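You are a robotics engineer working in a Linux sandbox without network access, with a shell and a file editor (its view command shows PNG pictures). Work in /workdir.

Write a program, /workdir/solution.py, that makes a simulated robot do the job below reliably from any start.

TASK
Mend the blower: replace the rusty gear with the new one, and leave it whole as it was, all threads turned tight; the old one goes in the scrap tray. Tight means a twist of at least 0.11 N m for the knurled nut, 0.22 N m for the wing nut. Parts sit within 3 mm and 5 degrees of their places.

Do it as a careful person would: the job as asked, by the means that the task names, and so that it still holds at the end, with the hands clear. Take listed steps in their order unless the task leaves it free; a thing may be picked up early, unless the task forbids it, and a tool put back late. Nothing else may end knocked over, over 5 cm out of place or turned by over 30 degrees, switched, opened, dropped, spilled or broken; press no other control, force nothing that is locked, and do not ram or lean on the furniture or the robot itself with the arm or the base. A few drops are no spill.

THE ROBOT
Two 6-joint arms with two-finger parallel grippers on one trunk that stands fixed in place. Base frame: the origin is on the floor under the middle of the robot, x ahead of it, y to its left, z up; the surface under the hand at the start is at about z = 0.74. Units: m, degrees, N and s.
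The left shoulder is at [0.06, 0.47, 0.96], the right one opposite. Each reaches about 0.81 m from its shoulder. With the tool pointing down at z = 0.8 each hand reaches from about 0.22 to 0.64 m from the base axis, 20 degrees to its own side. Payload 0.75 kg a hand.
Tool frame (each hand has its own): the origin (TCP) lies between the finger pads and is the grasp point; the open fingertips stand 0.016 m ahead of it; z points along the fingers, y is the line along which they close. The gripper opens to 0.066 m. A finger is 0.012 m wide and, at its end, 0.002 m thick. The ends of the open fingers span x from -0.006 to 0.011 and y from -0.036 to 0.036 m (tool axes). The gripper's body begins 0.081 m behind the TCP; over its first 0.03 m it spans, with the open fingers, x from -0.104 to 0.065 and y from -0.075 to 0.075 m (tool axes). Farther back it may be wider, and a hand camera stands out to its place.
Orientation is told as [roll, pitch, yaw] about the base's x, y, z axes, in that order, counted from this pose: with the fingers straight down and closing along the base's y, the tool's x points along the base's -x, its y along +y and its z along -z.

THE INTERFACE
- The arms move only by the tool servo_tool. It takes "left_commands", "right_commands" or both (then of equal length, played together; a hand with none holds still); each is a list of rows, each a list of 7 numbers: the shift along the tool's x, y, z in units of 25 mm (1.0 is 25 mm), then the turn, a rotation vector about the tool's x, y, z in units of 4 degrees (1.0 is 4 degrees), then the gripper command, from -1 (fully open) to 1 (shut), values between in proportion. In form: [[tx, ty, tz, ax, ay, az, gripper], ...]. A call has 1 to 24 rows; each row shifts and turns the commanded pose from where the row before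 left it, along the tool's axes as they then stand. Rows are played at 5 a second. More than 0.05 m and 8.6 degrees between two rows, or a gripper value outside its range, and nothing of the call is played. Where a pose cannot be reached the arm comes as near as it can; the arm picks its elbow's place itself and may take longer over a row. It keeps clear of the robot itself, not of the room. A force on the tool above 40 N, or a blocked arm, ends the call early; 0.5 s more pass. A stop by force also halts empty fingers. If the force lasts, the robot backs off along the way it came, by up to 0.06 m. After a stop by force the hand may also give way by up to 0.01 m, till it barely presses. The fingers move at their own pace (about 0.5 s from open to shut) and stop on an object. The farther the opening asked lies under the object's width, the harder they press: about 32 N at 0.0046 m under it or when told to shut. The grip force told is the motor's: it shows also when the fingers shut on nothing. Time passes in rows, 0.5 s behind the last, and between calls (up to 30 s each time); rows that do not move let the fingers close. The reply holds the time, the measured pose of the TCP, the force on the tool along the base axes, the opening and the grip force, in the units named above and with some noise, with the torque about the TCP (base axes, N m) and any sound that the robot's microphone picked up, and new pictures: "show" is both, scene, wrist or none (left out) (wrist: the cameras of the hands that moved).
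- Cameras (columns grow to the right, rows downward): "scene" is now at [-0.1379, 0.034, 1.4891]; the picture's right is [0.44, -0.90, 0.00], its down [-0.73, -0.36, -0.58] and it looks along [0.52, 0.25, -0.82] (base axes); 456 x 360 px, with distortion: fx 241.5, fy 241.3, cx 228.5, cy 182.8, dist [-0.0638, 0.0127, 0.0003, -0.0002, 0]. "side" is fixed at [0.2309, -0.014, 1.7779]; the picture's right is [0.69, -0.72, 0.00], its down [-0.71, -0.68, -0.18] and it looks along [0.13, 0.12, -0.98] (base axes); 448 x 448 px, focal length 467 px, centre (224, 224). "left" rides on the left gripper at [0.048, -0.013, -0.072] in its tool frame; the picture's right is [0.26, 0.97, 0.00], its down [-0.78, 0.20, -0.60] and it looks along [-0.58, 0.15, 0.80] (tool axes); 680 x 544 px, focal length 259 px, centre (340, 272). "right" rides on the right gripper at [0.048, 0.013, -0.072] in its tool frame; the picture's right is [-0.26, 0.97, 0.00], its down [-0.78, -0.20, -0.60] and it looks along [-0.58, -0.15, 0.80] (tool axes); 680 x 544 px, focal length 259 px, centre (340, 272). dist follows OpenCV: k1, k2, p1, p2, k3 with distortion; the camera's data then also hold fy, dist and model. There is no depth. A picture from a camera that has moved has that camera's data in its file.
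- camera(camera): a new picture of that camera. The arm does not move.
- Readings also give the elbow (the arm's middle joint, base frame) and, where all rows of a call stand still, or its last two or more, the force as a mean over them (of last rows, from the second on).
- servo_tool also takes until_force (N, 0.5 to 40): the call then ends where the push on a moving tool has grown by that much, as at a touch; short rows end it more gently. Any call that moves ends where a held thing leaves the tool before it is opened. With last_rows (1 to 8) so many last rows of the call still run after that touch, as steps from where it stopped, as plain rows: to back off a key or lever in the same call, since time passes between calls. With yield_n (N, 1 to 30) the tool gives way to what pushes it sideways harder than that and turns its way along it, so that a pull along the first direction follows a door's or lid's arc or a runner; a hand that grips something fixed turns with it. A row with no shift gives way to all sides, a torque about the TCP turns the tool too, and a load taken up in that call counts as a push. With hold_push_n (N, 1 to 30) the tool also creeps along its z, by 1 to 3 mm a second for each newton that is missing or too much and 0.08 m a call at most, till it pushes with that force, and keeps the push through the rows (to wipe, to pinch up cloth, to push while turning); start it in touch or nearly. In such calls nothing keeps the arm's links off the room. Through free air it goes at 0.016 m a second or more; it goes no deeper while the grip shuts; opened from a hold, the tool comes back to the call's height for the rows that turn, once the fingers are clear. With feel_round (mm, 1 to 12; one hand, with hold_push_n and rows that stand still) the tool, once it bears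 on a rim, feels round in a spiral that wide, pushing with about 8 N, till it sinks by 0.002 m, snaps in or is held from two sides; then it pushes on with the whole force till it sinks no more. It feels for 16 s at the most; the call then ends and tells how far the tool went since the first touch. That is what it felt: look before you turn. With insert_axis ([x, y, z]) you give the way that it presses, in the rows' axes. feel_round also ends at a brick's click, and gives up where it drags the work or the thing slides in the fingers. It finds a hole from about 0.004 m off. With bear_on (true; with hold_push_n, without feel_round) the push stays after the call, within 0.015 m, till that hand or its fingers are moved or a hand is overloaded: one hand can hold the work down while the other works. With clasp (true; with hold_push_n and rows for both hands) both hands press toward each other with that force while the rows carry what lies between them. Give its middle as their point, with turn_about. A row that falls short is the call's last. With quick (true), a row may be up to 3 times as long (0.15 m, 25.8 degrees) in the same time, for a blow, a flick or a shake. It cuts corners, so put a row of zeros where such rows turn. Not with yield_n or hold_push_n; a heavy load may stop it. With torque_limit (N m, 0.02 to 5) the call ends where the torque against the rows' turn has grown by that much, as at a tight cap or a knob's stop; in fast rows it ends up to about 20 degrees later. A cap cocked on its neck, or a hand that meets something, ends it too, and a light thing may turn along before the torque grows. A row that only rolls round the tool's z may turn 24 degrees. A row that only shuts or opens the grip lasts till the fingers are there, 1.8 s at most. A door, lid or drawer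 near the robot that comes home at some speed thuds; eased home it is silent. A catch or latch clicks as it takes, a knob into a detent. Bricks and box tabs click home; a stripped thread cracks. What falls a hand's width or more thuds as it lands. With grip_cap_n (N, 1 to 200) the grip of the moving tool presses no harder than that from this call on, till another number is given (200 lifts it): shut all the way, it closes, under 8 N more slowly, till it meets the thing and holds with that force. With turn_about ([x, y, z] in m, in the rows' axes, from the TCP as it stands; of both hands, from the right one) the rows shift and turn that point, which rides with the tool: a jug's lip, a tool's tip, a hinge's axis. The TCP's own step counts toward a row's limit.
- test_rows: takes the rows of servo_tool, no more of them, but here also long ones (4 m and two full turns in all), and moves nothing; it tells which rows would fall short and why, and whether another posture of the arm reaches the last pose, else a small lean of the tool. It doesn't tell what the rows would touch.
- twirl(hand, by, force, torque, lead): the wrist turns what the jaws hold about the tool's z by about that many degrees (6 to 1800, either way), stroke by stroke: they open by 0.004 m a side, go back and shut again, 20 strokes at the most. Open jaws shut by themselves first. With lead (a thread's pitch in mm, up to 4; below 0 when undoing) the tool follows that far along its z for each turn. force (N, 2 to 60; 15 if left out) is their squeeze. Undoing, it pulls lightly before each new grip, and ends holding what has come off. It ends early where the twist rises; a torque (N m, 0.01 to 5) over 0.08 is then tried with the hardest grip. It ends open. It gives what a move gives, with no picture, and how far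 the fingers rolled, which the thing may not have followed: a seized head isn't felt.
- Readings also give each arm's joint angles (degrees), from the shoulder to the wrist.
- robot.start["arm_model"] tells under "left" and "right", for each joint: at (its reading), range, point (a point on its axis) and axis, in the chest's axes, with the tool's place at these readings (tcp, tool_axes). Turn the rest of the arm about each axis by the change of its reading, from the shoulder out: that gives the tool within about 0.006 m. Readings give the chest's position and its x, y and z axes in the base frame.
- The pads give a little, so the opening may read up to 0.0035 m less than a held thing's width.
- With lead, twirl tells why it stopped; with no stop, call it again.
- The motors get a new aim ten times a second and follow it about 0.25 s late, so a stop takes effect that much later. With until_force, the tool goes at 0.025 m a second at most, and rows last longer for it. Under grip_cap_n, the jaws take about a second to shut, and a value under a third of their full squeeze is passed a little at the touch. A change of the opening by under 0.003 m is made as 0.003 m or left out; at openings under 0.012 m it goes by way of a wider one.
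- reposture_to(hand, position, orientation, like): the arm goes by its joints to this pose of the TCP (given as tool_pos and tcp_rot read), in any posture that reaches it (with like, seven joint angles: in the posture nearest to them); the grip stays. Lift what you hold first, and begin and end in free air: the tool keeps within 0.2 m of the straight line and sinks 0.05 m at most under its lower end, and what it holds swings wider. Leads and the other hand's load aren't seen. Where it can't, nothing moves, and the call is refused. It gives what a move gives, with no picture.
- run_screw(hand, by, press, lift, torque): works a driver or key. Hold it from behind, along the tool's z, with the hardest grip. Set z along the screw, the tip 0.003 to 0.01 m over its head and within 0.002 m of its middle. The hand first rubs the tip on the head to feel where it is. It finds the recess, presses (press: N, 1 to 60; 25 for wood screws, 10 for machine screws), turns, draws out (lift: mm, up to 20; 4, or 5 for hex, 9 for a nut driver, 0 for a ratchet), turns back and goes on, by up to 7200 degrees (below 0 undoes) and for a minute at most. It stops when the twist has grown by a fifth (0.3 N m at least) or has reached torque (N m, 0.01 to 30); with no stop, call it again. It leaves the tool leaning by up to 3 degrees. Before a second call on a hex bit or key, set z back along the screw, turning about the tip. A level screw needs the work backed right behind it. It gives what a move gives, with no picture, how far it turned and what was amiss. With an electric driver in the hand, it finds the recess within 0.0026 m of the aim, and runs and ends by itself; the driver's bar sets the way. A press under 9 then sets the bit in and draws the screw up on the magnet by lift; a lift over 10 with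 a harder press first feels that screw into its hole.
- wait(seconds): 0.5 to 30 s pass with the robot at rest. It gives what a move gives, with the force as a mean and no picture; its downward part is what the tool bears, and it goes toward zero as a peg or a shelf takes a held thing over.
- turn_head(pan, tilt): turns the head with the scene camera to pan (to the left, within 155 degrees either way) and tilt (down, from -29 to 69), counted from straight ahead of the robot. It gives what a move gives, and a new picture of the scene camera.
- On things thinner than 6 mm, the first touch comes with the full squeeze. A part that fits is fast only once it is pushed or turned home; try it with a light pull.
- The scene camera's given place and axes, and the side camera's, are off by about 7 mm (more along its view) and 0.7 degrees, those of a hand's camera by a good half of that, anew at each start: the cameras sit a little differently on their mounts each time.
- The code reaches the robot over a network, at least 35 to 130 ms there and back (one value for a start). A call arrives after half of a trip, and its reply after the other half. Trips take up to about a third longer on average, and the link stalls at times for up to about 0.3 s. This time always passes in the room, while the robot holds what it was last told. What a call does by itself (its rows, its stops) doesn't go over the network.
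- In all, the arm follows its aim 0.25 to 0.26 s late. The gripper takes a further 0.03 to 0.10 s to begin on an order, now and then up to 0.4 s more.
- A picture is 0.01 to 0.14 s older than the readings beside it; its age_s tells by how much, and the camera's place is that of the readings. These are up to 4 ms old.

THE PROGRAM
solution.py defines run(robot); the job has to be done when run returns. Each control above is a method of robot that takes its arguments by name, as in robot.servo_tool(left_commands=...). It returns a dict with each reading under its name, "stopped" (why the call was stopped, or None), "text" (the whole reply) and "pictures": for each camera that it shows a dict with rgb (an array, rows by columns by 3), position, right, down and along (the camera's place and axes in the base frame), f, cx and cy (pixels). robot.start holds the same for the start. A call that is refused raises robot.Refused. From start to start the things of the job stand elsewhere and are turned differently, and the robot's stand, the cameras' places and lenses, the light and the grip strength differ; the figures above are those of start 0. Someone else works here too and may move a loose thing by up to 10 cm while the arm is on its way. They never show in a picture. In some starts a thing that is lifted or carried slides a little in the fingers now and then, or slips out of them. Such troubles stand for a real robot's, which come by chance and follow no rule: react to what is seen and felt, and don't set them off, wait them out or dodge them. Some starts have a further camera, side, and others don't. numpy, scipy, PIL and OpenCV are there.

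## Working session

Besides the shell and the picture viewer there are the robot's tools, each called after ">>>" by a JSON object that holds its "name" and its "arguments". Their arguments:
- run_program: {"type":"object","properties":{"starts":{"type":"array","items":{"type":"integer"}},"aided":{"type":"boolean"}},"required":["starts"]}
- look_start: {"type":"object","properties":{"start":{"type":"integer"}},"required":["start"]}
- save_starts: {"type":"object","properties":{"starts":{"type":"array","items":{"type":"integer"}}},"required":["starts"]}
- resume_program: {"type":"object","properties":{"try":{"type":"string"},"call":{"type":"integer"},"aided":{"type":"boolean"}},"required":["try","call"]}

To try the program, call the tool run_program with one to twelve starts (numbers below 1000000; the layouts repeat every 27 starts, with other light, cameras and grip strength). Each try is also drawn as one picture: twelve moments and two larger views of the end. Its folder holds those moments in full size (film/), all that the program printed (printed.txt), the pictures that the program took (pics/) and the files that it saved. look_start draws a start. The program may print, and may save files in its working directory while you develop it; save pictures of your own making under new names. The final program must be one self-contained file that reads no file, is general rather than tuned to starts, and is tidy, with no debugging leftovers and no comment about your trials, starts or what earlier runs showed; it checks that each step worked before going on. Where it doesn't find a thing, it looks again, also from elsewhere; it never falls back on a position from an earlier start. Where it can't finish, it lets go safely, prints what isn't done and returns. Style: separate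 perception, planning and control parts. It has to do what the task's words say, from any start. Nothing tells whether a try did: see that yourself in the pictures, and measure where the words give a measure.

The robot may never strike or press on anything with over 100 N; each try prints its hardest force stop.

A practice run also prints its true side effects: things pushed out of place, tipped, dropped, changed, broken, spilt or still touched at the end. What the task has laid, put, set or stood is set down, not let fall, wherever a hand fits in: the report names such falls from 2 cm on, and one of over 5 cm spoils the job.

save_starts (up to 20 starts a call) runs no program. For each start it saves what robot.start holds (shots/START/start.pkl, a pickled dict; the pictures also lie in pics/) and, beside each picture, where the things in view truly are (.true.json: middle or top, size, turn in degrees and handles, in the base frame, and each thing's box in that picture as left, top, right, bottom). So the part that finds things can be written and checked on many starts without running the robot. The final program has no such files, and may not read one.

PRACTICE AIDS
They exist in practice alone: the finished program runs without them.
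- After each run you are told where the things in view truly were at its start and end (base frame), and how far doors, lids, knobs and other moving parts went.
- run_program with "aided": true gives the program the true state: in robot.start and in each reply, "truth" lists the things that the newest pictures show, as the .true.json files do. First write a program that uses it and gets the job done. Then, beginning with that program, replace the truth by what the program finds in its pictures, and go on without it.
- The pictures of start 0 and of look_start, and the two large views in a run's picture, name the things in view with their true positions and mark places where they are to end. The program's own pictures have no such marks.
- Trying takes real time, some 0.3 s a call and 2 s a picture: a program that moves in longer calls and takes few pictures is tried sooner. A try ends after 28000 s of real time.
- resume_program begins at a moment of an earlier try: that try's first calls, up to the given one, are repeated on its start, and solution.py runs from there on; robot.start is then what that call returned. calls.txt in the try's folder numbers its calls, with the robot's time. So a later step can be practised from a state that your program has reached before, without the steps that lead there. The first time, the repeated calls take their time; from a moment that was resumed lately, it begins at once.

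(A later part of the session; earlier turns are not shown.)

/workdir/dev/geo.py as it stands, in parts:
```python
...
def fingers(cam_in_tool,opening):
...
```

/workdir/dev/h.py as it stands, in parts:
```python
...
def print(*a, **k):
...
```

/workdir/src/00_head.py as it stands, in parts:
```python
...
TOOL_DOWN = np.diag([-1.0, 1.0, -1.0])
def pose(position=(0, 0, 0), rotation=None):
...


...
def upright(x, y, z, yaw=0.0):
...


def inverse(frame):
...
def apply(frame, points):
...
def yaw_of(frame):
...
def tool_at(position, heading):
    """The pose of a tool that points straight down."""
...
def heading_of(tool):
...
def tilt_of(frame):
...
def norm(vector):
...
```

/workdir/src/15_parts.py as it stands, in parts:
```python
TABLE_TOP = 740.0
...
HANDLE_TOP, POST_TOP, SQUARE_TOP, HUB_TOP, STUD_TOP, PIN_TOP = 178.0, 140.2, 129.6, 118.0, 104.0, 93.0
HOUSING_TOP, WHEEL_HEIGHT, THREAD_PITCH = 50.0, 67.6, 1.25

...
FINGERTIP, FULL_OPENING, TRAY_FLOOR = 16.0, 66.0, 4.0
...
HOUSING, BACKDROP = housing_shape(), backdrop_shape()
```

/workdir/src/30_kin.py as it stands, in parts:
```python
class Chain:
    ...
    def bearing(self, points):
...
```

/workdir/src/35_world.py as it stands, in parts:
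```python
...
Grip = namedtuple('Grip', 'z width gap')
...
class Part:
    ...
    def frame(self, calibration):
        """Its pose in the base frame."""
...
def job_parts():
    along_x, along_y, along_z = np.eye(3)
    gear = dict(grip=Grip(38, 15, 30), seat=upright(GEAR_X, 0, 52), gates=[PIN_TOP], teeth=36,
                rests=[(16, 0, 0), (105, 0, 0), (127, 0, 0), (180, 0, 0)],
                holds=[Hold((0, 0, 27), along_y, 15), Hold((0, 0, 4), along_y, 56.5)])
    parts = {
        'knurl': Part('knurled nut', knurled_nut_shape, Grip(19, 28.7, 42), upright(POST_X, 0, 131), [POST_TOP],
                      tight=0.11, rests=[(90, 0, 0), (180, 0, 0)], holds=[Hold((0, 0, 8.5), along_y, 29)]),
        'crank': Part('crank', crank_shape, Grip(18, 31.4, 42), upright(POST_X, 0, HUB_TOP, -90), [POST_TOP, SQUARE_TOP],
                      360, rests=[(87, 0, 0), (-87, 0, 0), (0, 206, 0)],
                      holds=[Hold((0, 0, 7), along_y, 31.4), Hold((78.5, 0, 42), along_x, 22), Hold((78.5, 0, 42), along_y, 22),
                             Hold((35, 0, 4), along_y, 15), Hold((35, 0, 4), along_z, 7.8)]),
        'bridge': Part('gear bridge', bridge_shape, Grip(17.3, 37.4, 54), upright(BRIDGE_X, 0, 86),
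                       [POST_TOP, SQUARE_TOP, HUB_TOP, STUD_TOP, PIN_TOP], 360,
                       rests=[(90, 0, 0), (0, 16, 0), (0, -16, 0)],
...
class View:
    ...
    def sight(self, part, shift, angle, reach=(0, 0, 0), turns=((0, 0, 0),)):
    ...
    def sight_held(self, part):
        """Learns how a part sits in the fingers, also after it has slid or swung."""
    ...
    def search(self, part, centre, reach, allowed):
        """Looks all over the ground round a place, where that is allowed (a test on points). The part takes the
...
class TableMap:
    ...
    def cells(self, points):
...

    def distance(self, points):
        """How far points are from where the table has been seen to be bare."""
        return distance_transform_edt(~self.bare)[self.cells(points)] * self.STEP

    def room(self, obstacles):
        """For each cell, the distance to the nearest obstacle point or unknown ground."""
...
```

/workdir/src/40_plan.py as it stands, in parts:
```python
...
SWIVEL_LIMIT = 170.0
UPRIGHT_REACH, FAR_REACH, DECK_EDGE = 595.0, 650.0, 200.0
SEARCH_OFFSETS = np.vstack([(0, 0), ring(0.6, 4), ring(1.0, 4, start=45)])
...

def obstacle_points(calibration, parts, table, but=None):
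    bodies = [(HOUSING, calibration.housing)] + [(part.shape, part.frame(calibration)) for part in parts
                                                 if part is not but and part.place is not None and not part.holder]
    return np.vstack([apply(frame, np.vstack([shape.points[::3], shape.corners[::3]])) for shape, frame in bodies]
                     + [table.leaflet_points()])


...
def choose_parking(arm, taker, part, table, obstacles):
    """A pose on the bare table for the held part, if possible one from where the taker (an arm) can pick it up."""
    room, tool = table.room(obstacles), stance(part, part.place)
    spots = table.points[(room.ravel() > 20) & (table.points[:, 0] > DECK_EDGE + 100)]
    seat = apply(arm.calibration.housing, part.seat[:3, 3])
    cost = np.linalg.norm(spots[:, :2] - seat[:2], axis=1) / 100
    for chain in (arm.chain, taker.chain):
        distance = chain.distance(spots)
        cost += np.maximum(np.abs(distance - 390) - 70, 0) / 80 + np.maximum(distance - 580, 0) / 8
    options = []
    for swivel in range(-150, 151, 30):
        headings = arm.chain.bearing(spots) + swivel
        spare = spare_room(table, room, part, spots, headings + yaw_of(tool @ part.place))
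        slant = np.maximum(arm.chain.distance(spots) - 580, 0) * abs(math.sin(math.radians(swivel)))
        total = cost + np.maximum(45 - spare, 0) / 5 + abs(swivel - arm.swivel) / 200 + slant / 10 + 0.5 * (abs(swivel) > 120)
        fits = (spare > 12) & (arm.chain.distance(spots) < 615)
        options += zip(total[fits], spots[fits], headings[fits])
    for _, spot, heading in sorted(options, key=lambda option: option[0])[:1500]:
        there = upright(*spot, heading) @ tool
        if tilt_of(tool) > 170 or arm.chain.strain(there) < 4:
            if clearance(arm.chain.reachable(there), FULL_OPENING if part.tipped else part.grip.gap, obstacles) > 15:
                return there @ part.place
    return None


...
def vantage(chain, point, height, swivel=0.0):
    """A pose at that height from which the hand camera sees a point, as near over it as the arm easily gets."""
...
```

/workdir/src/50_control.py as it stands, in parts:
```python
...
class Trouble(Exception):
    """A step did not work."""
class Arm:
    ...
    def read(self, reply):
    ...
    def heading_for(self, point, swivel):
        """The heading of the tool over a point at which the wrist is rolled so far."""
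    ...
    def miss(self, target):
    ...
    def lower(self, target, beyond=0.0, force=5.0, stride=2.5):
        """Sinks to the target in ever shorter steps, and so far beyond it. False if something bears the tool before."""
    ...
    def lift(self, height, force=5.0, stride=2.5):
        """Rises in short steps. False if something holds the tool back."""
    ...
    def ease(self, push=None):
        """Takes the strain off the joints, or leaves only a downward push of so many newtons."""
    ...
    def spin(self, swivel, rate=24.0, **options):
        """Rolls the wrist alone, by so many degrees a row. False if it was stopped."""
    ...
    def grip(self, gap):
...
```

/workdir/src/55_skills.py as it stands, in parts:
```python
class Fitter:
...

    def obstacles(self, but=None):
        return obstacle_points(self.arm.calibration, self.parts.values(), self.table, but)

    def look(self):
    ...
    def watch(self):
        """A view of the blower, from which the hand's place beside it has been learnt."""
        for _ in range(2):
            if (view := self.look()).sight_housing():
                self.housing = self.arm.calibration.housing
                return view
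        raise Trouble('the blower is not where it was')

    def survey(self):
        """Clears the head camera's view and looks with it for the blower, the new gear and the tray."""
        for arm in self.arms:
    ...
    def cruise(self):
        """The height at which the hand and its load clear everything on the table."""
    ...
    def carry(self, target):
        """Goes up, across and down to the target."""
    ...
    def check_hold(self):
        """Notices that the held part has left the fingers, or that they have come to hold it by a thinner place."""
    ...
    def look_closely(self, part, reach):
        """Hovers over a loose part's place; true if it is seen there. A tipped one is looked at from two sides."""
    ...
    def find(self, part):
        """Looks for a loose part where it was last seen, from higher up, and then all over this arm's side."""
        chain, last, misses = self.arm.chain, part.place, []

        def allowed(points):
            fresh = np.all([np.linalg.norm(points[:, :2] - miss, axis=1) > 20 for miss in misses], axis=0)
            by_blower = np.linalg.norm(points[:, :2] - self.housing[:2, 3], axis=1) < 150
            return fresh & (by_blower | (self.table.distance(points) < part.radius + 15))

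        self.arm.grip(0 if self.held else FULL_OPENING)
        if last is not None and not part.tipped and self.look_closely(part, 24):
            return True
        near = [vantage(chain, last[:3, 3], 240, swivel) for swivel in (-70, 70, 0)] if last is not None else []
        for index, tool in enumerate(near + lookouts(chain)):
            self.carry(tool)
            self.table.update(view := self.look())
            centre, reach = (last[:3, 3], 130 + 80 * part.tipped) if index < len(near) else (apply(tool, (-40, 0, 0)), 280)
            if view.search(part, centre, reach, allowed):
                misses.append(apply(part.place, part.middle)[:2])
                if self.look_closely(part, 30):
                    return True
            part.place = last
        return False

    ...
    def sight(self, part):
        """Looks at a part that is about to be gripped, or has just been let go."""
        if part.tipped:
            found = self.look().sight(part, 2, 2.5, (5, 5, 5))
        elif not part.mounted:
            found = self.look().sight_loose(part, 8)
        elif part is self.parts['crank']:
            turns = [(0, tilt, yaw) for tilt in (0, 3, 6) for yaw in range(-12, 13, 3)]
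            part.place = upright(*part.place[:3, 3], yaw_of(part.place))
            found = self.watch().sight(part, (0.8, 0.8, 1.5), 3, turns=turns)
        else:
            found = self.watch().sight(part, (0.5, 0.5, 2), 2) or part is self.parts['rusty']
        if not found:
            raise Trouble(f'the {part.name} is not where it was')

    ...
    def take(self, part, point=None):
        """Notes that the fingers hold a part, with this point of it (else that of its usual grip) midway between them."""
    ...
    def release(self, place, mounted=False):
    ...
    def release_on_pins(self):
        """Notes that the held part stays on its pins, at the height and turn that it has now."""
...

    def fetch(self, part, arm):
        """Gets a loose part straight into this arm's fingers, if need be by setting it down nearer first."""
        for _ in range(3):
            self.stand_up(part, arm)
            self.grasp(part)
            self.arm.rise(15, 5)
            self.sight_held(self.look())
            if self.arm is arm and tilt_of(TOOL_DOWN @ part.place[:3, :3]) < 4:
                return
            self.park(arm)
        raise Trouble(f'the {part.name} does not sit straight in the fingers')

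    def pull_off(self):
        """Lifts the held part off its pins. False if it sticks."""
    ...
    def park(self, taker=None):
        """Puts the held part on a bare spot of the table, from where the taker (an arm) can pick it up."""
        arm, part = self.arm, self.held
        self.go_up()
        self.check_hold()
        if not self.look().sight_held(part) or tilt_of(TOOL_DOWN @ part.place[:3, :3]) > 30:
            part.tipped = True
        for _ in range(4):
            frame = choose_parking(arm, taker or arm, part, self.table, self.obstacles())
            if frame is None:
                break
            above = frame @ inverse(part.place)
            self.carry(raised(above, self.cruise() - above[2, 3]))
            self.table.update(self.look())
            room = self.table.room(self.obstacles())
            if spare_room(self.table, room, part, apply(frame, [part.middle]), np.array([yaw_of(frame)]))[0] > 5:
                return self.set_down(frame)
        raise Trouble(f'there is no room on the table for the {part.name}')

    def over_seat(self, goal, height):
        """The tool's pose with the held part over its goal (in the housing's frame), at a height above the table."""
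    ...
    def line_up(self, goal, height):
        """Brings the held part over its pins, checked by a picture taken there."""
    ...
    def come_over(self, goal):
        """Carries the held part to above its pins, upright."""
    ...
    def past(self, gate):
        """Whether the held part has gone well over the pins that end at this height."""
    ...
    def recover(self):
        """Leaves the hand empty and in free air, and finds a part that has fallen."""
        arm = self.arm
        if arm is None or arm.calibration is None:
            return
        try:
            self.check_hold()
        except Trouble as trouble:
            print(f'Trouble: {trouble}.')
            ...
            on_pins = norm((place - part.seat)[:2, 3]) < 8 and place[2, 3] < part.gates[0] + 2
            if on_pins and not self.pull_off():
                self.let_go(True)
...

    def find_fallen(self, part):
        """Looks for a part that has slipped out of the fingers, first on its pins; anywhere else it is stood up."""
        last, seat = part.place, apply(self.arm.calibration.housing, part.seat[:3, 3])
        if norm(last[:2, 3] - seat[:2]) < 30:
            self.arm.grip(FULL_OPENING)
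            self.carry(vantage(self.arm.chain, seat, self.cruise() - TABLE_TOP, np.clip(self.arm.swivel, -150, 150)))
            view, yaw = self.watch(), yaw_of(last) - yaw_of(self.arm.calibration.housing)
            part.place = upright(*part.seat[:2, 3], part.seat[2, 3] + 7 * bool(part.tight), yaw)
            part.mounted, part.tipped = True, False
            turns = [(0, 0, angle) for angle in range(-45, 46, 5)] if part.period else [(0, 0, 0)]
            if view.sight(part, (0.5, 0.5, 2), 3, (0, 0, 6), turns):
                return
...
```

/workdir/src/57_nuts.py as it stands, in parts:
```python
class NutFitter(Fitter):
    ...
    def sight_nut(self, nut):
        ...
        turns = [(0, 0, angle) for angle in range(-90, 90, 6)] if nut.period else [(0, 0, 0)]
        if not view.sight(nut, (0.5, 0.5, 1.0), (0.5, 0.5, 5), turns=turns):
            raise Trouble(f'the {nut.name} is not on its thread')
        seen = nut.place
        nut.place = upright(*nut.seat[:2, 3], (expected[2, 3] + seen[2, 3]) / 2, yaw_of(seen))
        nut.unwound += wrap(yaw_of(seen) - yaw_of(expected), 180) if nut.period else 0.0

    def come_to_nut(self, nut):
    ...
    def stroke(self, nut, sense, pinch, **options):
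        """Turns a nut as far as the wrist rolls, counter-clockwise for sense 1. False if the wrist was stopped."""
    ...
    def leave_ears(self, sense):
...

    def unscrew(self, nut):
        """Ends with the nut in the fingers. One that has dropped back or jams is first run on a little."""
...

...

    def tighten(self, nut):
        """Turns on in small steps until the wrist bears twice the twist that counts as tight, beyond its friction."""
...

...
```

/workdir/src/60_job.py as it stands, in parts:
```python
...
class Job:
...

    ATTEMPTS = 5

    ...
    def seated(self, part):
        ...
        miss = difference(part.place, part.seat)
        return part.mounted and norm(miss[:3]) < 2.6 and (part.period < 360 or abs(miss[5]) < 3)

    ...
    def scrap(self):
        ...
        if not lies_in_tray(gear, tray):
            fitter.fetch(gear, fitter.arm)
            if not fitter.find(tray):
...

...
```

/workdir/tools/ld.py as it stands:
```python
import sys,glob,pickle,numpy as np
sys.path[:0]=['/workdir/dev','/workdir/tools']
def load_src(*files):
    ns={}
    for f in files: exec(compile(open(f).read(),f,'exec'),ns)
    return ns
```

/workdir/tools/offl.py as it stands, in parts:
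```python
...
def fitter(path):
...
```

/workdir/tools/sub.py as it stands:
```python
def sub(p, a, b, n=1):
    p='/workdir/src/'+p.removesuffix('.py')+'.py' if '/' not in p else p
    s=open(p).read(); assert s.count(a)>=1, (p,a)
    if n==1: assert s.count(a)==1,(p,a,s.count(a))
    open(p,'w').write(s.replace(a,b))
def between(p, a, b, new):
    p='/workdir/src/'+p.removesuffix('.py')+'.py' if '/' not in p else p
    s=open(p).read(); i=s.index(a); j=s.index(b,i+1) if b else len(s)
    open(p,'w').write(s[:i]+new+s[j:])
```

```bash
cd /workdir; for p in "12:new gear is not where" "13:new gear is not where" "46:rusty gear is not where" "51:rusty gear is not where" "16:crank is not on its seat" "4:did not get down to the gear bridge" "4:crank wheel is not where"; do s=${p%%:*}; echo == $p; grep -n -B8 -A7 "Trouble: .*${p#*:}" runs/064_start$s/trace.txt | grep -vE "housing doubt 0.1|SAVED" | cut -c1-165; done
```

```text
== 12:new gear is not where
281-    lower False n=5 miss [ 0.   0.3 -0.8 -0.2] tool [ 158.5 -126.3   37.8] sw 119 lean 0.3 op 15.0 push 9.3 Tz 0.00
282-   #81 rusty gear sup 0.75 len 305 col 0.39 d [ 0. -0.  0.] [ 0.  -0.  -0.2] at [ 158.5 -126.7    1. ] yaw -33.5 tilt 0.0
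283-Done: take off the rusty gear.
285- find new gear [call 578 t 709]
286-   #82 new gear sup 0.56 len 214 col 0.75 d [ 2.  -4.5  2.2] [-0.   0.  -4.6] at [-193.9  -94.1    2.1] yaw 86.7 tilt 0.0
287- grasp new gear [call 583 t 718]
288-   #83 new gear REJECTED sup 0.09 len 29 col 0.06 d [-8.6  7.5  4. ] [ 0.  -0.  -3.3] at [-202.3 -101.7    6.2] yaw 83.4 tilt 0.0
289:Trouble: the new gear is not where it was.
291- recover [call 586 t 721]
292- find new gear [call 588 t 724]
293-   #84 new gear REJECTED sup 0.00 len 0 col 0.01 d [-0. -0. -0.] [-0. -0.  0.] at [-193.9  -94.1    2.1] yaw 86.8 tilt 0.0
294-   #85 search new gear True 0.70 [284.43 382.61] cpu 0.2
295-   #86 new gear sup 0.59 len 163 col 0.70 d [ 0.3  0.6 -0.3] [-0.   0.  -5.6] at [-262.1 -160.5   -0.4] yaw 85.8 tilt 0.0
296- grasp new gear [call 598 t 739]
== 13:new gear is not where
329-    lower False n=6 miss [-0.8  0.9 -0.4  0. ] tool [-157.1    8.5   40.2] sw -1 lean 0.3 op 14.7 push 7.8 Tz 0.01
330-   #90 rusty gear sup 0.73 len 299 col 0.39 d [ 0.1  0.2 -0.1] [ 0. -0.  0.] at [-156.9    9.1    0.4] yaw -90.4 tilt 0.0
331-Done: take off the rusty gear.
333- find new gear [call 639 t 757]
334-   #91 new gear sup 0.66 len 173 col 0.82 d [ -8.5 -16.1   2.9] [ 0.   0.  -1.6] at [-237.7 -128.     2.9] yaw 120.9 tilt 0.0
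335- grasp new gear [call 644 t 764]
336-   #92 new gear REJECTED sup 0.09 len 31 col 0.42 d [8.3 8.4 4.6] [ 0.   0.  -4.3] at [-248.9 -124.3    7.4] yaw 116.6 tilt 0.0
337:Trouble: the new gear is not where it was.
339- recover [call 647 t 767]
340- find new gear [call 649 t 770]
341-   #93 new gear sup 0.59 len 129 col 0.80 d [23.2 18.9 -1.5] [-0.   0.   2.3] at [-266.1 -118.9    1.4] yaw 123.2 tilt 0.0
342- grasp new gear [call 652 t 773]
343-   #94 new gear sup 0.81 len 321 col 0.84 d [-0.1  0.3 -0.8] [0.  0.  0.4] at [-266.3 -119.2    0.5] yaw 123.7 tilt 0.0
344-    lower True n=5 miss [ 0.2 -0.1  0.4 -0.1] tool [-266.3 -119.4   42.1] sw 1 lean 0.7 op 29.7 push 1.6 Tz -0.02
== 46:rusty gear is not where
733-Done: put on the knurled nut.
735- find scrap tray [call 1446 t 2310]
736-   #254 scrap tray sup 0.91 len 450 col 0.70 d [ 5.8 16.3 -0.9] [ 0.1 -0.1 -4.6] at [ 309.  -133.    -0.6] yaw 130.7 tilt 0.1
737- find rusty gear [call 1450 t 2315]
738-   #255 rusty gear sup 0.75 len 168 col 0.42 d [  3.5 -13.4   2.8] [0.  0.  0.7] at [ 135.9 -145.7    2.8] yaw -170.2 tilt 0.0
739- grasp rusty gear [call 1455 t 2322]
740-   #256 rusty gear REJECTED sup 0.22 len 74 col 0.28 d [-8.  -7.6  4. ] [0. 0. 3.] at [ 142.  -136.5    6.9] yaw -167.2 tilt 0.0
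741:Trouble: the rusty gear is not where it was.
743- recover [call 1460 t 2329]
744- find scrap tray [call 1462 t 2333]
745-   #257 scrap tray sup 0.94 len 456 col 0.73 d [-0.4 -0.3 -0.3] [ 0.1 -0.2  0.1] at [ 309.5 -133.    -0.9] yaw 130.9 tilt 0.2
746- find rusty gear [call 1466 t 2338]
747-   #258 rusty gear REJECTED sup 0.00 len 0 col 0.09 d [-0. -0.  0.] [-0. -0. -0.] at [ 135.9 -145.6    2.8] yaw -170.2 tilt 0.0
748-   #259 search rusty gear True 0.61 [415.49 -91.96] cpu 0.2
== 51:rusty gear is not where
697- find scrap tray [call 1366 t 1693]
698-   #196 scrap tray sup 0.95 len 800 col 0.67 d [15.  17.  -0.3] [-0.1 -0.1  2.1] at [ 262.  -143.3   -0.1] yaw 152.3 tilt 0.2
699- find rusty gear [call 1370 t 1698]
700-   #197 rusty gear sup 0.64 len 164 col 0.43 d [ -7.7 -12.6   2.4] [0.  0.  1.3] at [  74.2 -153.     1.1] yaw -21.2 tilt 0.0
701- grasp rusty gear [call 1375 t 1706]
702-   #198 rusty gear REJECTED sup 0.01 len 3 col 0.08 d [4.5 8.3 4. ] [-0.  -0.  -3.4] at [  81.7 -147.3    5.1] yaw -24.6 tilt 0.0
703:Trouble: the rusty gear is not where it was.
705- recover [call 1380 t 1713]
706- find scrap tray [call 1382 t 1717]
707-   #199 scrap tray sup 0.57 len 337 col 0.73 d [-0.4 -0.2 -0.1] [-0.  -0.   0.2] at [ 262.5 -143.3   -0.1] yaw 152.5 tilt 0.0
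708- find rusty gear [call 1386 t 1722]
709-   #200 rusty gear REJECTED sup 0.02 len 5 col 0.13 d [-18.  -24.8  -1.5] [-0.   0.  -2.9] at [  47.6 -168.2   -0.4] yaw -24.1 tilt 0.0
710-   #201 search rusty gear True 0.65 [ 317.06 -128.33] cpu 0.2
== 16:crank is not on its seat
664-   [1337] stopped in row 2 (left hand): it sank and bears again, or is held from two sides; the commanded pose is now th ['the left tool went since the first tou
666-   #195 crank (held) sup 0.84 len 562 col 0.85 d [-0.6 -0.2 -0.5] [-0.7 -1.4  0.3] at [-39.6   1.  117.9] yaw -86.9 tilt 1.9
667-    lower False n=6 miss [-0.6  0.6  0.  -0. ] tool [-39.4  -0.1 135.6] sw 37 lean 2.1 op 31.6 push 5.8 Tz -0.04
669-   #196 crank (held) sup 0.83 len 545 col 0.84 d [ 0.  -0.  -0.1] [-0.2 -0.2 -0. ] at [-39.8   0.3 117.8] yaw -89.4 tilt 1.7
671-   #197 crank sup 0.86 len 668 col 0.85 d [-0.1 -0.1  1.2] [-0.9 -0.   2.7] at [-40.1   0.1 119. ] yaw -87.0 tilt 0.9
672:Trouble: the crank is not on its seat.
674- recover [call 1351 t 1480]
675- grasp crank [call 1354 t 1484]
677-   #198 crank sup 0.80 len 691 col 0.79 d [-0.  -0.1 -0.1] [-1.7  0.1  0.2] at [-40.1   0.1 118.9] yaw -86.7 tilt 1.7
678-    lower True n=5 miss [-0.2 -0.  -0.4  0.1] tool [-39.7   0.4 141.3] sw 38 lean 0.4 op 41.6 push 0.8 Tz 0.01
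== 4:did not get down to the gear bridge
221- grasp gear bridge [call 436 t 549]
223-   #62 gear bridge sup 0.93 len 453 col 0.84 d [-0.1 -0.1  0. ] [ 0.1 -0.2 -0. ] at [-8.1 -0.1 86. ] yaw -0.0 tilt 0.2
224-    lower True n=5 miss [-0.4 -1.2  0.4 -0.1] tool [ -9.3   0.3 106.9] sw 141 lean 0.2 op 54.2 push 0.2 Tz -0.01
226-   #63 gear bridge sup 0.96 len 463 col 0.78 d [-0.  0.  0.] [ 0.2  0.  -0.1] at [-8.1 -0.  86. ] yaw -0.1 tilt 0.3
227-    lower True n=2 miss [ 0.8  0.3 -0.2 -0. ] tool [ -7.9  -1.  103.5] sw 141 lean 0.2 op 54.2 push 1.5 Tz 0.02
228-    settle False n=8 miss [-1.8  1.4 -2.4 -0. ] tool [ -6.6   1.6 105.7] sw 141 lean 0.6 op 54.2 push 0.0 Tz 0.01
229:Trouble: the hand did not get down to the gear bridge.
231- recover [call 457 t 570]
232- grasp gear bridge [call 459 t 573]
234-   #64 gear bridge sup 0.94 len 484 col 0.85 d [ 0.1 -0.1 -0.1] [-0.1  0.1  0. ] at [-8.  -0.1 85.9] yaw -0.1 tilt 0.2
235-    lower True n=5 miss [-0.2  0.2  0.2 -0.3] tool [ -7.8   0.  107. ] sw 141 lean 0.3 op 54.2 push 0.4 Tz 0.02
== 4:crank wheel is not where
321-   #93 new gear sup 0.61 len 202 col 0.79 d [-0.1 -0.2  0.5] [ 0.2 -0.1  0.7] at [ 0.4 -0.2 52.4] yaw 0.4 tilt 0.2
322-Done: put on the new gear.
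324- find crank wheel [call 640 t 773]
325-   #94 crank wheel sup 0.80 len 495 col 0.81 d [-0.1 -0.6 -0.9] [-0.1 -0.1 -0. ] at [-478.7    6.5    0.7] yaw 67.2 tilt 0.2
326- grasp crank wheel [call 645 t 782]
327-   #95 crank wheel REJECTED sup 0.10 len 52 col 0.08 d [-8.4  7.8  4.4] [ 0.  -0.   0.2] at [-489.1    1.7    5.1] yaw 67.4 tilt 0.0
328:Trouble: the crank wheel is not where it was.
330- recover [call 648 t 784]
331- find crank wheel [call 650 t 788]
332-   #96 crank wheel REJECTED sup 0.17 len 78 col 0.13 d [-23.5  19.7   3.3] [-0.1 -0.   2.7] at [-505.2   -8.8    3.9] yaw 69.8 tilt 0.1
333-   #97 search crank wheel True 0.80 [332.08 579.6 ] cpu 0.2
334-   #98 crank wheel sup 0.66 len 295 col 0.81 d [0.5 2.2 1.4] [-0.  -0.2 -1.7] at [-523.8  -40.1    1.2] yaw 85.3 tilt 0.2
335- grasp crank wheel [call 660 t 803]
```

```bash
cd /workdir; sed -n 419,520p runs/064_start46/trace.txt | grep -vE "housing doubt 0.1|SAVED" | cut -c1-150 | head -80
```

```text
Trouble: the outer wing nut slipped out of the fingers.
 recover [call 764 t 927]
 find_fallen outer wing nut [call 766 t 930]
   #126 outer wing nut REJECTED sup 0.09 len 12 col 0.02 d [-0.  0.  0.] [-0.1  0.  -0.2] at [ 70.   0. 101.] yaw 17.1 tilt 0.1
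 find outer wing nut [call 769 t 933]
   #127 search outer wing nut False 0.25  cpu 6.0
   #128 search outer wing nut False 0.28  cpu 6.2
   #129 search outer wing nut True 0.40 [584.74 153.51] cpu 5.8
   #131 recognise outer wing nut False score 0.8 tilt 43 at [588. 147. 753.] true: off [-149. -134.  100.] tilt 0 cpu 6
   #132 search outer wing nut True 0.45 [172.92 513.1 ] cpu 10.4
   #134 recognise outer wing nut False score 1.0 tilt 15 at [179. 541. 771.] true: off [ 137. -306.  -19.] tilt 0 cpu 6
   #135 search outer wing nut True 0.45 [180.35 446.67] cpu 10.4
   #137 recognise outer wing nut False score 0.9 tilt 39 at [179. 424. 765.] true: off [ 137. -189.  -13.] tilt 0 cpu 7
   #138 search outer wing nut True 0.50 [569.97 255.12] cpu 10.1
   #140 recognise outer wing nut False score 1.4 tilt 100 at [582. 277. 763.] true: off [-266.  -42.  -11.] tilt 0 cpu 7
   #141 search outer wing nut False 0.09  cpu 9.9
   #142 search outer wing nut False 0.08  cpu 10.1
 calibrate [call 820 t 1127]
 find outer wing nut [call 830 t 1145]
   #148 search outer wing nut True 0.54 [591.17 172.04] cpu 6.1
   #150 recognise outer wing nut False score 0.0 tilt 0 at [580. 145. 748.] true: off [-141. -132.  105.] tilt 0 cpu 1
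   #151 search outer wing nut True 0.47 [602.53  -0.45] cpu 5.7
   #153 recognise outer wing nut False score 0.1 tilt 134 at [614.  18. 763.] true: off [-175.   -5.   90.] tilt 0 cpu 4
   #154 search outer wing nut False 0.18  cpu 5.7
   #155 search outer wing nut True 0.46 [ 185.77 -416.79] cpu 9.6
   #157 recognise outer wing nut False score 1.1 tilt 45 at [ 186. -440.  757.] true: off [253. 453.  96.] tilt 0 cpu 7
   #158 search outer wing nut True 0.43 [ 189.98 -376.04] cpu 9.1
   #160 recognise outer wing nut False score 1.8 tilt 106 at [ 185. -377.  736.] true: off [254. 390. 117.] tilt 0 cpu 7
   #161 search outer wing nut False 0.08  cpu 10.1
   #162 search outer wing nut False 0.08  cpu 9.9
   #163 search outer wing nut False 0.07  cpu 8.3
Trouble: the outer wing nut was not found.
 recover [call 880 t 1308]
 find_fallen outer wing nut [call 881 t 1317]
   #164 outer wing nut REJECTED sup 0.13 len 4 col 0.00 d [-0.  0.  0.] [-0. -0.  0.] at [ 70.   0. 101.] yaw 16.8 tilt 0.0
 find outer wing nut [call 885 t 1325]
   #165 search outer wing nut True 0.52 [591.61 175.42] cpu 5.9
   #167 recognise outer wing nut False score 0.0 tilt 0 at [577. 165. 748.] true: off [-138. -152.  105.] tilt 0 cpu 1
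   #168 search outer wing nut False 0.08  cpu 6.2
   #169 search outer wing nut False 0.24  cpu 6.0
   #170 search outer wing nut True 0.43 [ 185.77 -407.16] cpu 8.7
   #172 recognise outer wing nut False score 0.8 tilt 147 at [ 184. -411.  746.] true: off [255. 424. 107.] tilt 0 cpu 7
   #173 search outer wing nut True 0.44 [ 189.98 -353.57] cpu 9.1
   #175 recognise outer wing nut False score 1.0 tilt 104 at [ 173. -360.  732.] true: off [266. 373. 121.] tilt 0 cpu 7
   #176 search outer wing nut False 0.07  cpu 10.1
   #177 search outer wing nut False 0.08  cpu 10.0
   #178 search outer wing nut False 0.08  cpu 7.8
 find outer wing nut [call 928 t 1477]
   #179 search outer wing nut False 0.22  cpu 5.7
   #180 search outer wing nut False 0.26  cpu 6.4
   #181 search outer wing nut True 0.46 [584.74 156.72] cpu 6.0
   #183 recognise outer wing nut False score 0.8 tilt 40 at [588. 145. 754.] true: off [-149. -132.   99.] tilt 0 cpu 6
   #184 search outer wing nut True 0.45 [172.92 516.31] cpu 8.8
   #186 recognise outer wing nut False score 0.7 tilt 12 at [180. 532. 772.] true: off [ 136. -297.  -20.] tilt 0 cpu 6
   #187 search outer wing nut True 0.44 [180.35 449.88] cpu 10.2
   #189 recognise outer wing nut False score 0.9 tilt 43 at [179. 435. 766.] true: off [ 137. -200.  -14.] tilt 0 cpu 5
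   #190 search outer wing nut True 0.50 [591.4  257.88] cpu 10.3
   #192 recognise outer wing nut False score 1.3 tilt 36 at [581. 277. 759.] true: off [-265.  -42.   -7.] tilt 0 cpu 6
   #193 search outer wing nut False 0.08  cpu 9.8
   #194 search outer wing nut False 0.07  cpu 9.7
Trouble: the outer wing nut was not found.
 recover [call 976 t 1650]
 find_fallen outer wing nut [call 977 t 1662]
   #195 outer wing nut sup 0.68 len 108 col 0.33 d [-0.  -0.  -0.4] [ 0.4 -0.1 -0.1] at [ 70.   -0.  100.6] yaw 17.2 tilt 0.4
 screw_down outer wing nut [call 981 t 1669]
   #196 outer wing nut sup 0.81 len 355 col 0.77 d [ 0.2 -0.  -0.1] [-0.   0.  67.1] at [ 70.    0.1 100.6] yaw 84.3 tilt 0.3
   #197 outer wing nut sup 0.81 len 334 col 0.80 d [ 0.1 -0.  -0.1] [ 0.   0.  -0.6] at [ 70.    0.1 100.5] yaw 83.7 tilt 0.0
    settle True n=5 miss [ 1.2  0.3  1.  -0.1] tool [ 70.   -1.3 125.6] sw 55 lean 3.5 op 26.0 push -0.8 Tz 0.01
  unwound 2070 tool [ 68.2  -0.3 124.9] sw -169 lean 3.1 op 26.2 push -2.8 Tz 0.07 z 100.0
   #198 outer wing nut sup 0.84 len 370 col 0.81 d [-0.   0.1 -0.2] [-0.  -0.   0.1] at [70.1  0.  99.8] yaw -90.2 tilt 0.0
    settle True n=3 miss [-1.3  0.4 -0.5 -0.2] tool [ 70.7   1.2 126.4] sw 59 lean 3.7 op 26.0 push -7.9 Tz 0.00
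  unwound 1890 tool [ 68.6  -2.2 119.9] sw -169 lean 2.9 op 26.0 push -5.0 Tz 0.01 z 99.3
   #199 outer wing nut sup 0.84 len 353 col 0.81 d [0.1 0.  0. ] [ 0.   0.  -2.2] at [70.   0.1 99.3] yaw 87.8 tilt 0.0
    settle True n=1 miss [1.  0.6 1.9 0.1] tool [ 70.3  -1.2 123.4] sw 60 lean 3.4 op 26.0 push -0.2 Tz 0.01
  unwound 1710 tool [ 68.2   0.9 120.5] sw -169 lean 3.1 op 26.0 push -3.4 Tz 0.04 z 98.7
   #200 outer wing nut sup 0.85 len 371 col 0.82 d [-0.1 -0.  -0. ] [-0.  -0.  -0.1] at [70.   0.1 98.6] yaw -90.4 tilt 0.0
    settle True n=1 miss [1.1 0.7 1.6 0. ] tool [ 70.4  -1.3 123. ] sw 60 lean 3.2 op 26.0 push 0.1 Tz 0.02
  unwound 1530 tool [ 68.5  -0.6 119.8] sw -169 lean 2.8 op 26.0 push -3.8 Tz 0.04 z 98.0
   #201 outer wing nut sup 0.89 len 389 col 0.82 d [ 0.1  0.  -0. ] [ 0.   0.  -1.1] at [70.   0.1 98. ] yaw 88.8 tilt 0.0
    settle True n=2 miss [-0.5 -0.7  0.3 -0.3] tool [ 69.5   0.7 123.7] sw 59 lean 3.6 op 26.0 push -7.4 Tz -0.01
```

```bash
cd /workdir; python tools/v.py 064_start46 126 164 195 129 132 138 raw sc=560 cols=3
```

```text
(no output)
```

View /workdir/out/a.png

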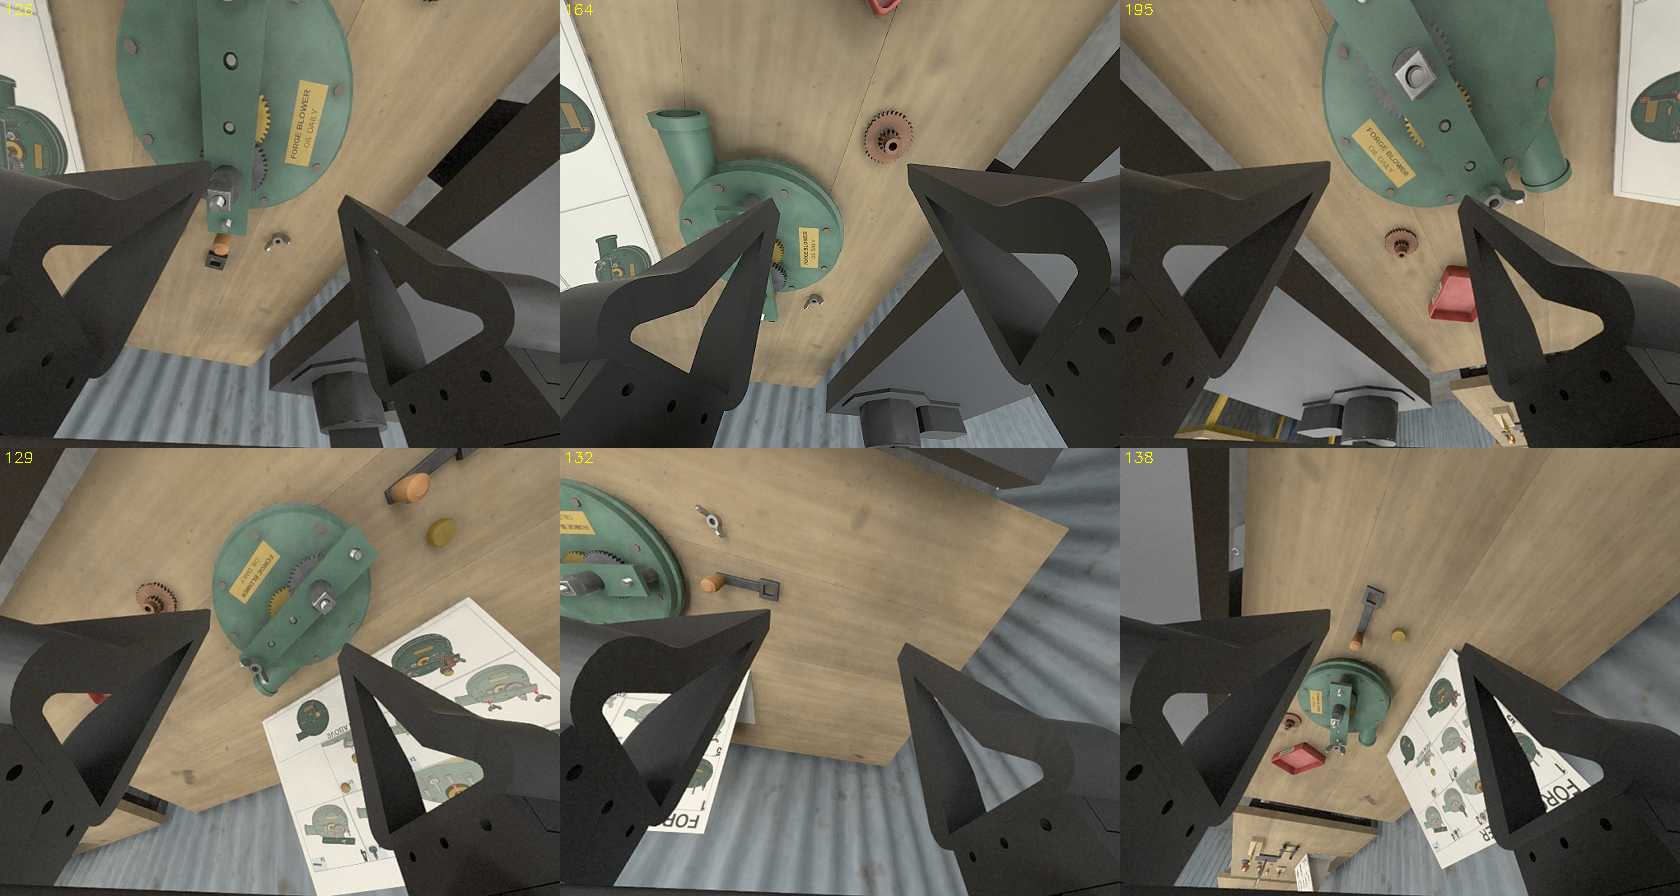

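```bash
cd /workdir; cat > /tmp/e2.py <<'EOF'
from sub import *
sub('35_world', 'Grip(19, 28.7, 42)', 'Grip(19, 28.7, 52)')
sub('35_world', '''    def distance(self, points):
        """How far points are from where the table has been seen to be bare."""
        return distance_transform_edt(~self.bare)[self.cells(points)] * self.STEP
''', '''    def surrounds(self, points, radius):
        """Whether points lie on the bare table, or in a gap of it that is within this radius."""
        beyond = distance_transform_edt(~self.bare) * self.STEP > radius
        return distance_transform_edt(~beyond)[self.cells(points)] * self.STEP > radius - self.STEP
''')
sub('40_plan', '''def obstacle_points(calibration, parts, table, but=None):
    bodies = [(HOUSING, calibration.housing)] + [(part.shape, part.frame(calibration)) for part in parts
                                                 if part is not but and part.place is not None and not part.holder]
''', '''def obstacle_points(calibration, parts, table, but=None, whole=False):
    """Points on all that stands on the table, but for one part; if whole, also on the blower as it will be."""
    bodies = [(HOUSING, calibration.housing)] + [(part.shape, part.frame(calibration)) for part in parts
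                                                 if part is not but and part.place is not None and not part.holder]
    bodies += [(part.shape, calibration.housing @ part.seat) for part in parts if whole and part.seat is not None]
''')
sub('40_plan', '''    spots = table.points[(room.ravel() > 20) & (table.points[:, 0] > DECK_EDGE + 100)]
    seat = apply(arm.calibration.housing, part.seat[:3, 3])
    cost = np.linalg.norm(spots[:, :2] - seat[:2], axis=1) / 100
''', '''    spots = table.points[(room.ravel() > 20) & (table.points[:, 0] > DECK_EDGE + 40)]
    seat = apply(arm.calibration.housing, part.seat[:3, 3])
    cost = np.linalg.norm(spots[:, :2] - seat[:2], axis=1) / 100 + np.maximum(DECK_EDGE + 110 - spots[:, 0], 0) / 10
''')
sub('55_skills', '''    def obstacles(self, but=None):
        return obstacle_points(self.arm.calibration, self.parts.values(), self.table, but)
''', '''    def obstacles(self, but=None, whole=False):
        return obstacle_points(self.arm.calibration, self.parts.values(), self.table, but, whole)
''')
sub('55_skills', 'choose_parking(arm, taker or arm, part, self.table, self.obstacles())', 'choose_parking(arm, taker or arm, part, self.table, self.obstacles(whole=True))')
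sub('55_skills', '''            fresh = np.all([np.linalg.norm(points[:, :2] - miss, axis=1) > 20 for miss in misses], axis=0)''',
 '''            fresh = np.all([np.linalg.norm(points[:, :2] - miss, axis=1) > 25 for miss in misses], axis=0)''')
sub('55_skills', '(by_blower | (self.table.distance(points) < part.radius + 15))', '(by_blower | self.table.surrounds(points, part.radius + 35))')
sub('55_skills', '''            if view.search(part, centre, reach, allowed):
                misses.append(apply(part.place, part.middle)[:2])
                if self.look_closely(part, 30):
                    return True
            part.place = last
''', '''            for _ in range(2):
                if not view.search(part, centre, reach, allowed):
                    break
                misses.append(apply(part.place, part.middle)[:2])
                if self.look_closely(part, 30):
                    return True
            part.place = last
''')
sub('55_skills', '''            turns = [(0, tilt, yaw) for tilt in (0, 3, 6) for yaw in range(-12, 13, 3)]
            part.place = upright(*part.place[:3, 3], yaw_of(part.place))
            found = self.watch().sight(part, (0.8, 0.8, 1.5), 3, turns=turns)
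''', '''            view, part.place = self.watch(), upright(*part.place[:3, 3], yaw_of(part.place))
            found = any(view.sight(part, (0.8, 0.8, 1.5), 3, turns=list(product([0], tilts, range(-swing, swing + 1, 3))))
                        for tilts, swing in (((0, 3, 6), 12), ([0], 180)))
''')
sub('55_skills', '''    def fetch(self, part, arm):
        """Gets a loose part straight into this arm's fingers, if need be by setting it down nearer first."""''', '''    def fetch(self, part, arm, slant=4.0):
        """Gets a loose part into this arm's fingers, with no more slant, if need be by setting it down nearer first."""''')
sub('55_skills', 'tilt_of(TOOL_DOWN @ part.place[:3, :3]) < 4:', 'tilt_of(TOOL_DOWN @ part.place[:3, :3]) < slant:')
sub('55_skills', '''            if on_pins and not self.pull_off():''', '''            if on_pins and (part.tight and self.past(part.gates[0]) or not self.pull_off()):''')
sub('55_skills', '''        last, seat = part.place, apply(self.arm.calibration.housing, part.seat[:3, 3])
        if norm(last[:2, 3] - seat[:2]) < 30:
            self.arm.grip(FULL_OPENING)
            self.carry(vantage(self.arm.chain, seat, self.cruise() - TABLE_TOP, np.clip(self.arm.swivel, -150, 150)))
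            view, yaw = self.watch(), yaw_of(last) - yaw_of(self.arm.calibration.housing)
            part.place = upright(*part.seat[:2, 3], part.seat[2, 3] + 7 * bool(part.tight), yaw)
            part.mounted, part.tipped = True, False
            turns = [(0, 0, angle) for angle in range(-45, 46, 5)] if part.period else [(0, 0, 0)]
''', '''        last, seat = part.place, apply(self.arm.calibration.housing, part.seat[:3, 3])
        if norm(last[:2, 3] - seat[:2]) < 30:
            self.arm.grip(FULL_OPENING)
            self.carry(tool_at((*seat[:2], self.cruise()), self.arm.chain.bearing(seat)))
            view, yaw = self.watch(), yaw_of(last) - yaw_of(self.arm.calibration.housing)
            part.place = upright(*part.seat[:2, 3], part.seat[2, 3] + 7 * bool(part.tight), yaw)
            part.mounted, part.tipped = True, False
            turns = [(0, 0, angle) for angle in range(-90, 90, 5)] if part.period >= 180 else [(0, 0, 0)]
''')
sub('57_nuts', '''        if not view.sight(nut, (0.5, 0.5, 1.0), (0.5, 0.5, 5), turns=turns):
            raise Trouble(f'the {nut.name} is not on its thread')
        seen = nut.place
        nut.place = upright(*nut.seat[:2, 3], (expected[2, 3] + seen[2, 3]) / 2, yaw_of(seen))
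''', '''        if not view.sight(nut, (0.5, 0.5, 1.0), (0.5, 0.5, 5), (0, 0, 6), turns):
            raise Trouble(f'the {nut.name} is not on its thread')
        seen = nut.place
        height = seen[2, 3] + np.clip((expected[2, 3] - seen[2, 3]) / 2, -0.7, 0.7)
        nut.place = upright(*nut.seat[:2, 3], height, yaw_of(seen))
''')
a='''    def unscrew(self, nut):'''; b='''    def tighten(self, nut):'''
s=open('/workdir/src/57_nuts.py').read(); i,j=s.index(a),s.index(b)
s=s[:i]+'''    def lift_nut(self, nut):
        """Tries whether the pinched nut comes away with a light pull and without sliding; if not, it is left on its stud."""
        arm, place, tool = self.arm, nut.place, self.arm.tool
        self.take(nut)
        if arm.lift(10, 4, 1.5) and arm.opening > nut.width - 1.2:
            return True
        self.check_hold()
        arm.lower(tool)
        arm.ease()
        self.release(place, True)
        return False

    def unscrew(self, nut):
        """Ends with the nut in the fingers. One that has jammed or sunk back at the thread's end is first run on a little."""
        jammed = nut.unwound > THREAD_LENGTH
        self.come_to_nut(nut)
        for _ in range(30):
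            pinch = not nut.period or nut.unwound > THREAD_LENGTH - 500
            if jammed:
                nut.unwound = min(nut.unwound, THREAD_LENGTH)
                self.stroke(nut, -1, pinch, torque_limit=nut.tight)
            jammed = not self.stroke(nut, 1, pinch, **{'torque_limit': 0.25} if nut.unwound > THREAD_LENGTH - 360 else {})
            if not pinch:
                self.leave_ears(1)
            elif nut.unwound > THREAD_LENGTH + 30 and not jammed:
                if self.lift_nut(nut):
                    return
                jammed = True
        raise Trouble(f'the {nut.name} does not come off')

    def start_nut(self, nut):
        """Sets the held nut on its stud and turns it until it is seen to have gone down the thread."""
        arm, housing = self.arm, self.arm.calibration.housing
        heading = arm.heading_for(apply(housing @ nut.seat, (0, 0, 30)), SWIVEL_LIMIT - 2)
        goal = nut.seat @ upright(0, 0, 0, heading - heading_of(arm.tool) + yaw_of(self.frame(nut)) - yaw_of(housing))
        for offset in SEARCH_OFFSETS[:5]:
            self.come_over(goal)
            self.line_up(goal, nut.gates[0] + 3)
            arm.lower(pose((*offset, 0)) @ self.over_seat(goal, nut.seat[2, 3] + 7), 4, 4, 1.5)
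            arm.ease(4)
            turned = arm.spin(-SWIVEL_LIMIT, torque_limit=nut.tight)
            arm.ease()
            self.sight_held(self.watch())
            if turned and self.height(nut) < nut.gates[0] - 2:
                return self.release_on_pins()
            arm.spin(SWIVEL_LIMIT - 2)
        raise Trouble(f'the {nut.name} does not catch its thread')

'''+s[j:]
open('/workdir/src/57_nuts.py','w').write(s)
sub('15_parts', 'HOUSING_TOP, WHEEL_HEIGHT, THREAD_PITCH = 50.0, 67.6, 1.25', 'HOUSING_TOP, WHEEL_HEIGHT, THREAD_PITCH, THREAD_LENGTH = 50.0, 67.6, 1.25, 6 * 360')
sub('60_job', 'ATTEMPTS = 5', 'ATTEMPTS = 8')
sub('60_job', 'abs(miss[5]) < 3)', 'abs(miss[5]) < 3.5)')
sub('60_job', 'fitter.fetch(gear, fitter.arm)', 'fitter.fetch(gear, fitter.arm, 24)')
EOF
export PYTHONPATH=tools:$PYTHONPATH; python /tmp/e2.py; cat > /tmp/a.py <<'EOF'
from offl import *
import glob
for d in sorted(glob.glob('runs/064*'))+sorted(glob.glob('runs/054*')):
  for s in ('s07','s15'):
    if not os.path.exists(f'{d}/{s}.state'): continue
    try: f=fitter(f'{d}/{s}.state')
    except KeyError: continue
    A=f.arm=f.arms[0]; g=f.parts['rusty']; g.place=inverse(tool_at((0,0,38),0)); g.holder=A; g.mounted=False; A.load=g
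    fr=choose_parking(A,f.arms[1],g,f.table,f.obstacles(whole=True))
    print(d,s,f.housing[:2,3].round(),fr is not None and (fr[:2,3].round(),[int(a.chain.distance(fr[:3,3])) for a in f.arms],int(norm(fr[:2,3]-f.housing[:2,3]))))
EOF
python /tmp/a.py
```

```text
runs/064_start11 s07 [392. 134.] (array([320., -30.]), [563, 511], 178)
runs/064_start11 s15 [392. 134.] (array([320., -30.]), [563, 511], 178)
runs/064_start12 s07 [439. 117.] (array([310., -40.]), [567, 497], 203)
runs/064_start12 s15 [439. 118.] (array([310., -40.]), [567, 497], 203)
runs/064_start13 s07 [397.  63.] (array([260., -80.]), [585, 438], 198)
runs/064_start13 s15 [397.  63.] (array([260., -80.]), [585, 438], 198)
runs/064_start16 s07 [379.  33.] (array([250., -80.]), [581, 433], 171)
runs/064_start16 s15 [381.  34.] (array([250., -80.]), [581, 433], 173)
runs/064_start26 s07 [365.  24.] (array([ 250., -110.]), [610, 407], 176)
runs/064_start26 s15 [365.  25.] (array([ 250., -110.]), [610, 407], 177)
runs/064_start4 s07 [400.  60.] (array([280., -70.]), [583, 456], 177)
runs/064_start4 s15 [401.  60.] (array([280., -70.]), [583, 456], 177)
runs/064_start44 s07 [404. 262.] (array([310., -30.]), [559, 506], 307)
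runs/064_start44 s15 [404. 262.] (array([320.,  10.]), [528, 545], 266)
runs/064_start46 s07 [414.  76.] (array([270., -70.]), [579, 451], 205)
runs/064_start46 s15 [414.  77.] (array([300., -60.]), [581, 474], 178)
runs/064_start49 s07 [424.  67.] (array([420., 250.]), [421, 804], 183)
runs/064_start49 s15 [424.  67.] (array([350., 240.]), [370, 766], 188)
runs/064_start51 s07 [421.  93.] (array([340., -60.]), [599, 496], 172)
runs/064_start51 s15 [421.  93.] (array([330., -40.]), [577, 507], 161)
runs/064_start6 s07 [366. 211.] (array([430.,  30.]), [574, 621], 192)
runs/064_start6 s15 [366. 212.] (array([270.,  10.]), [505, 523], 223)
```

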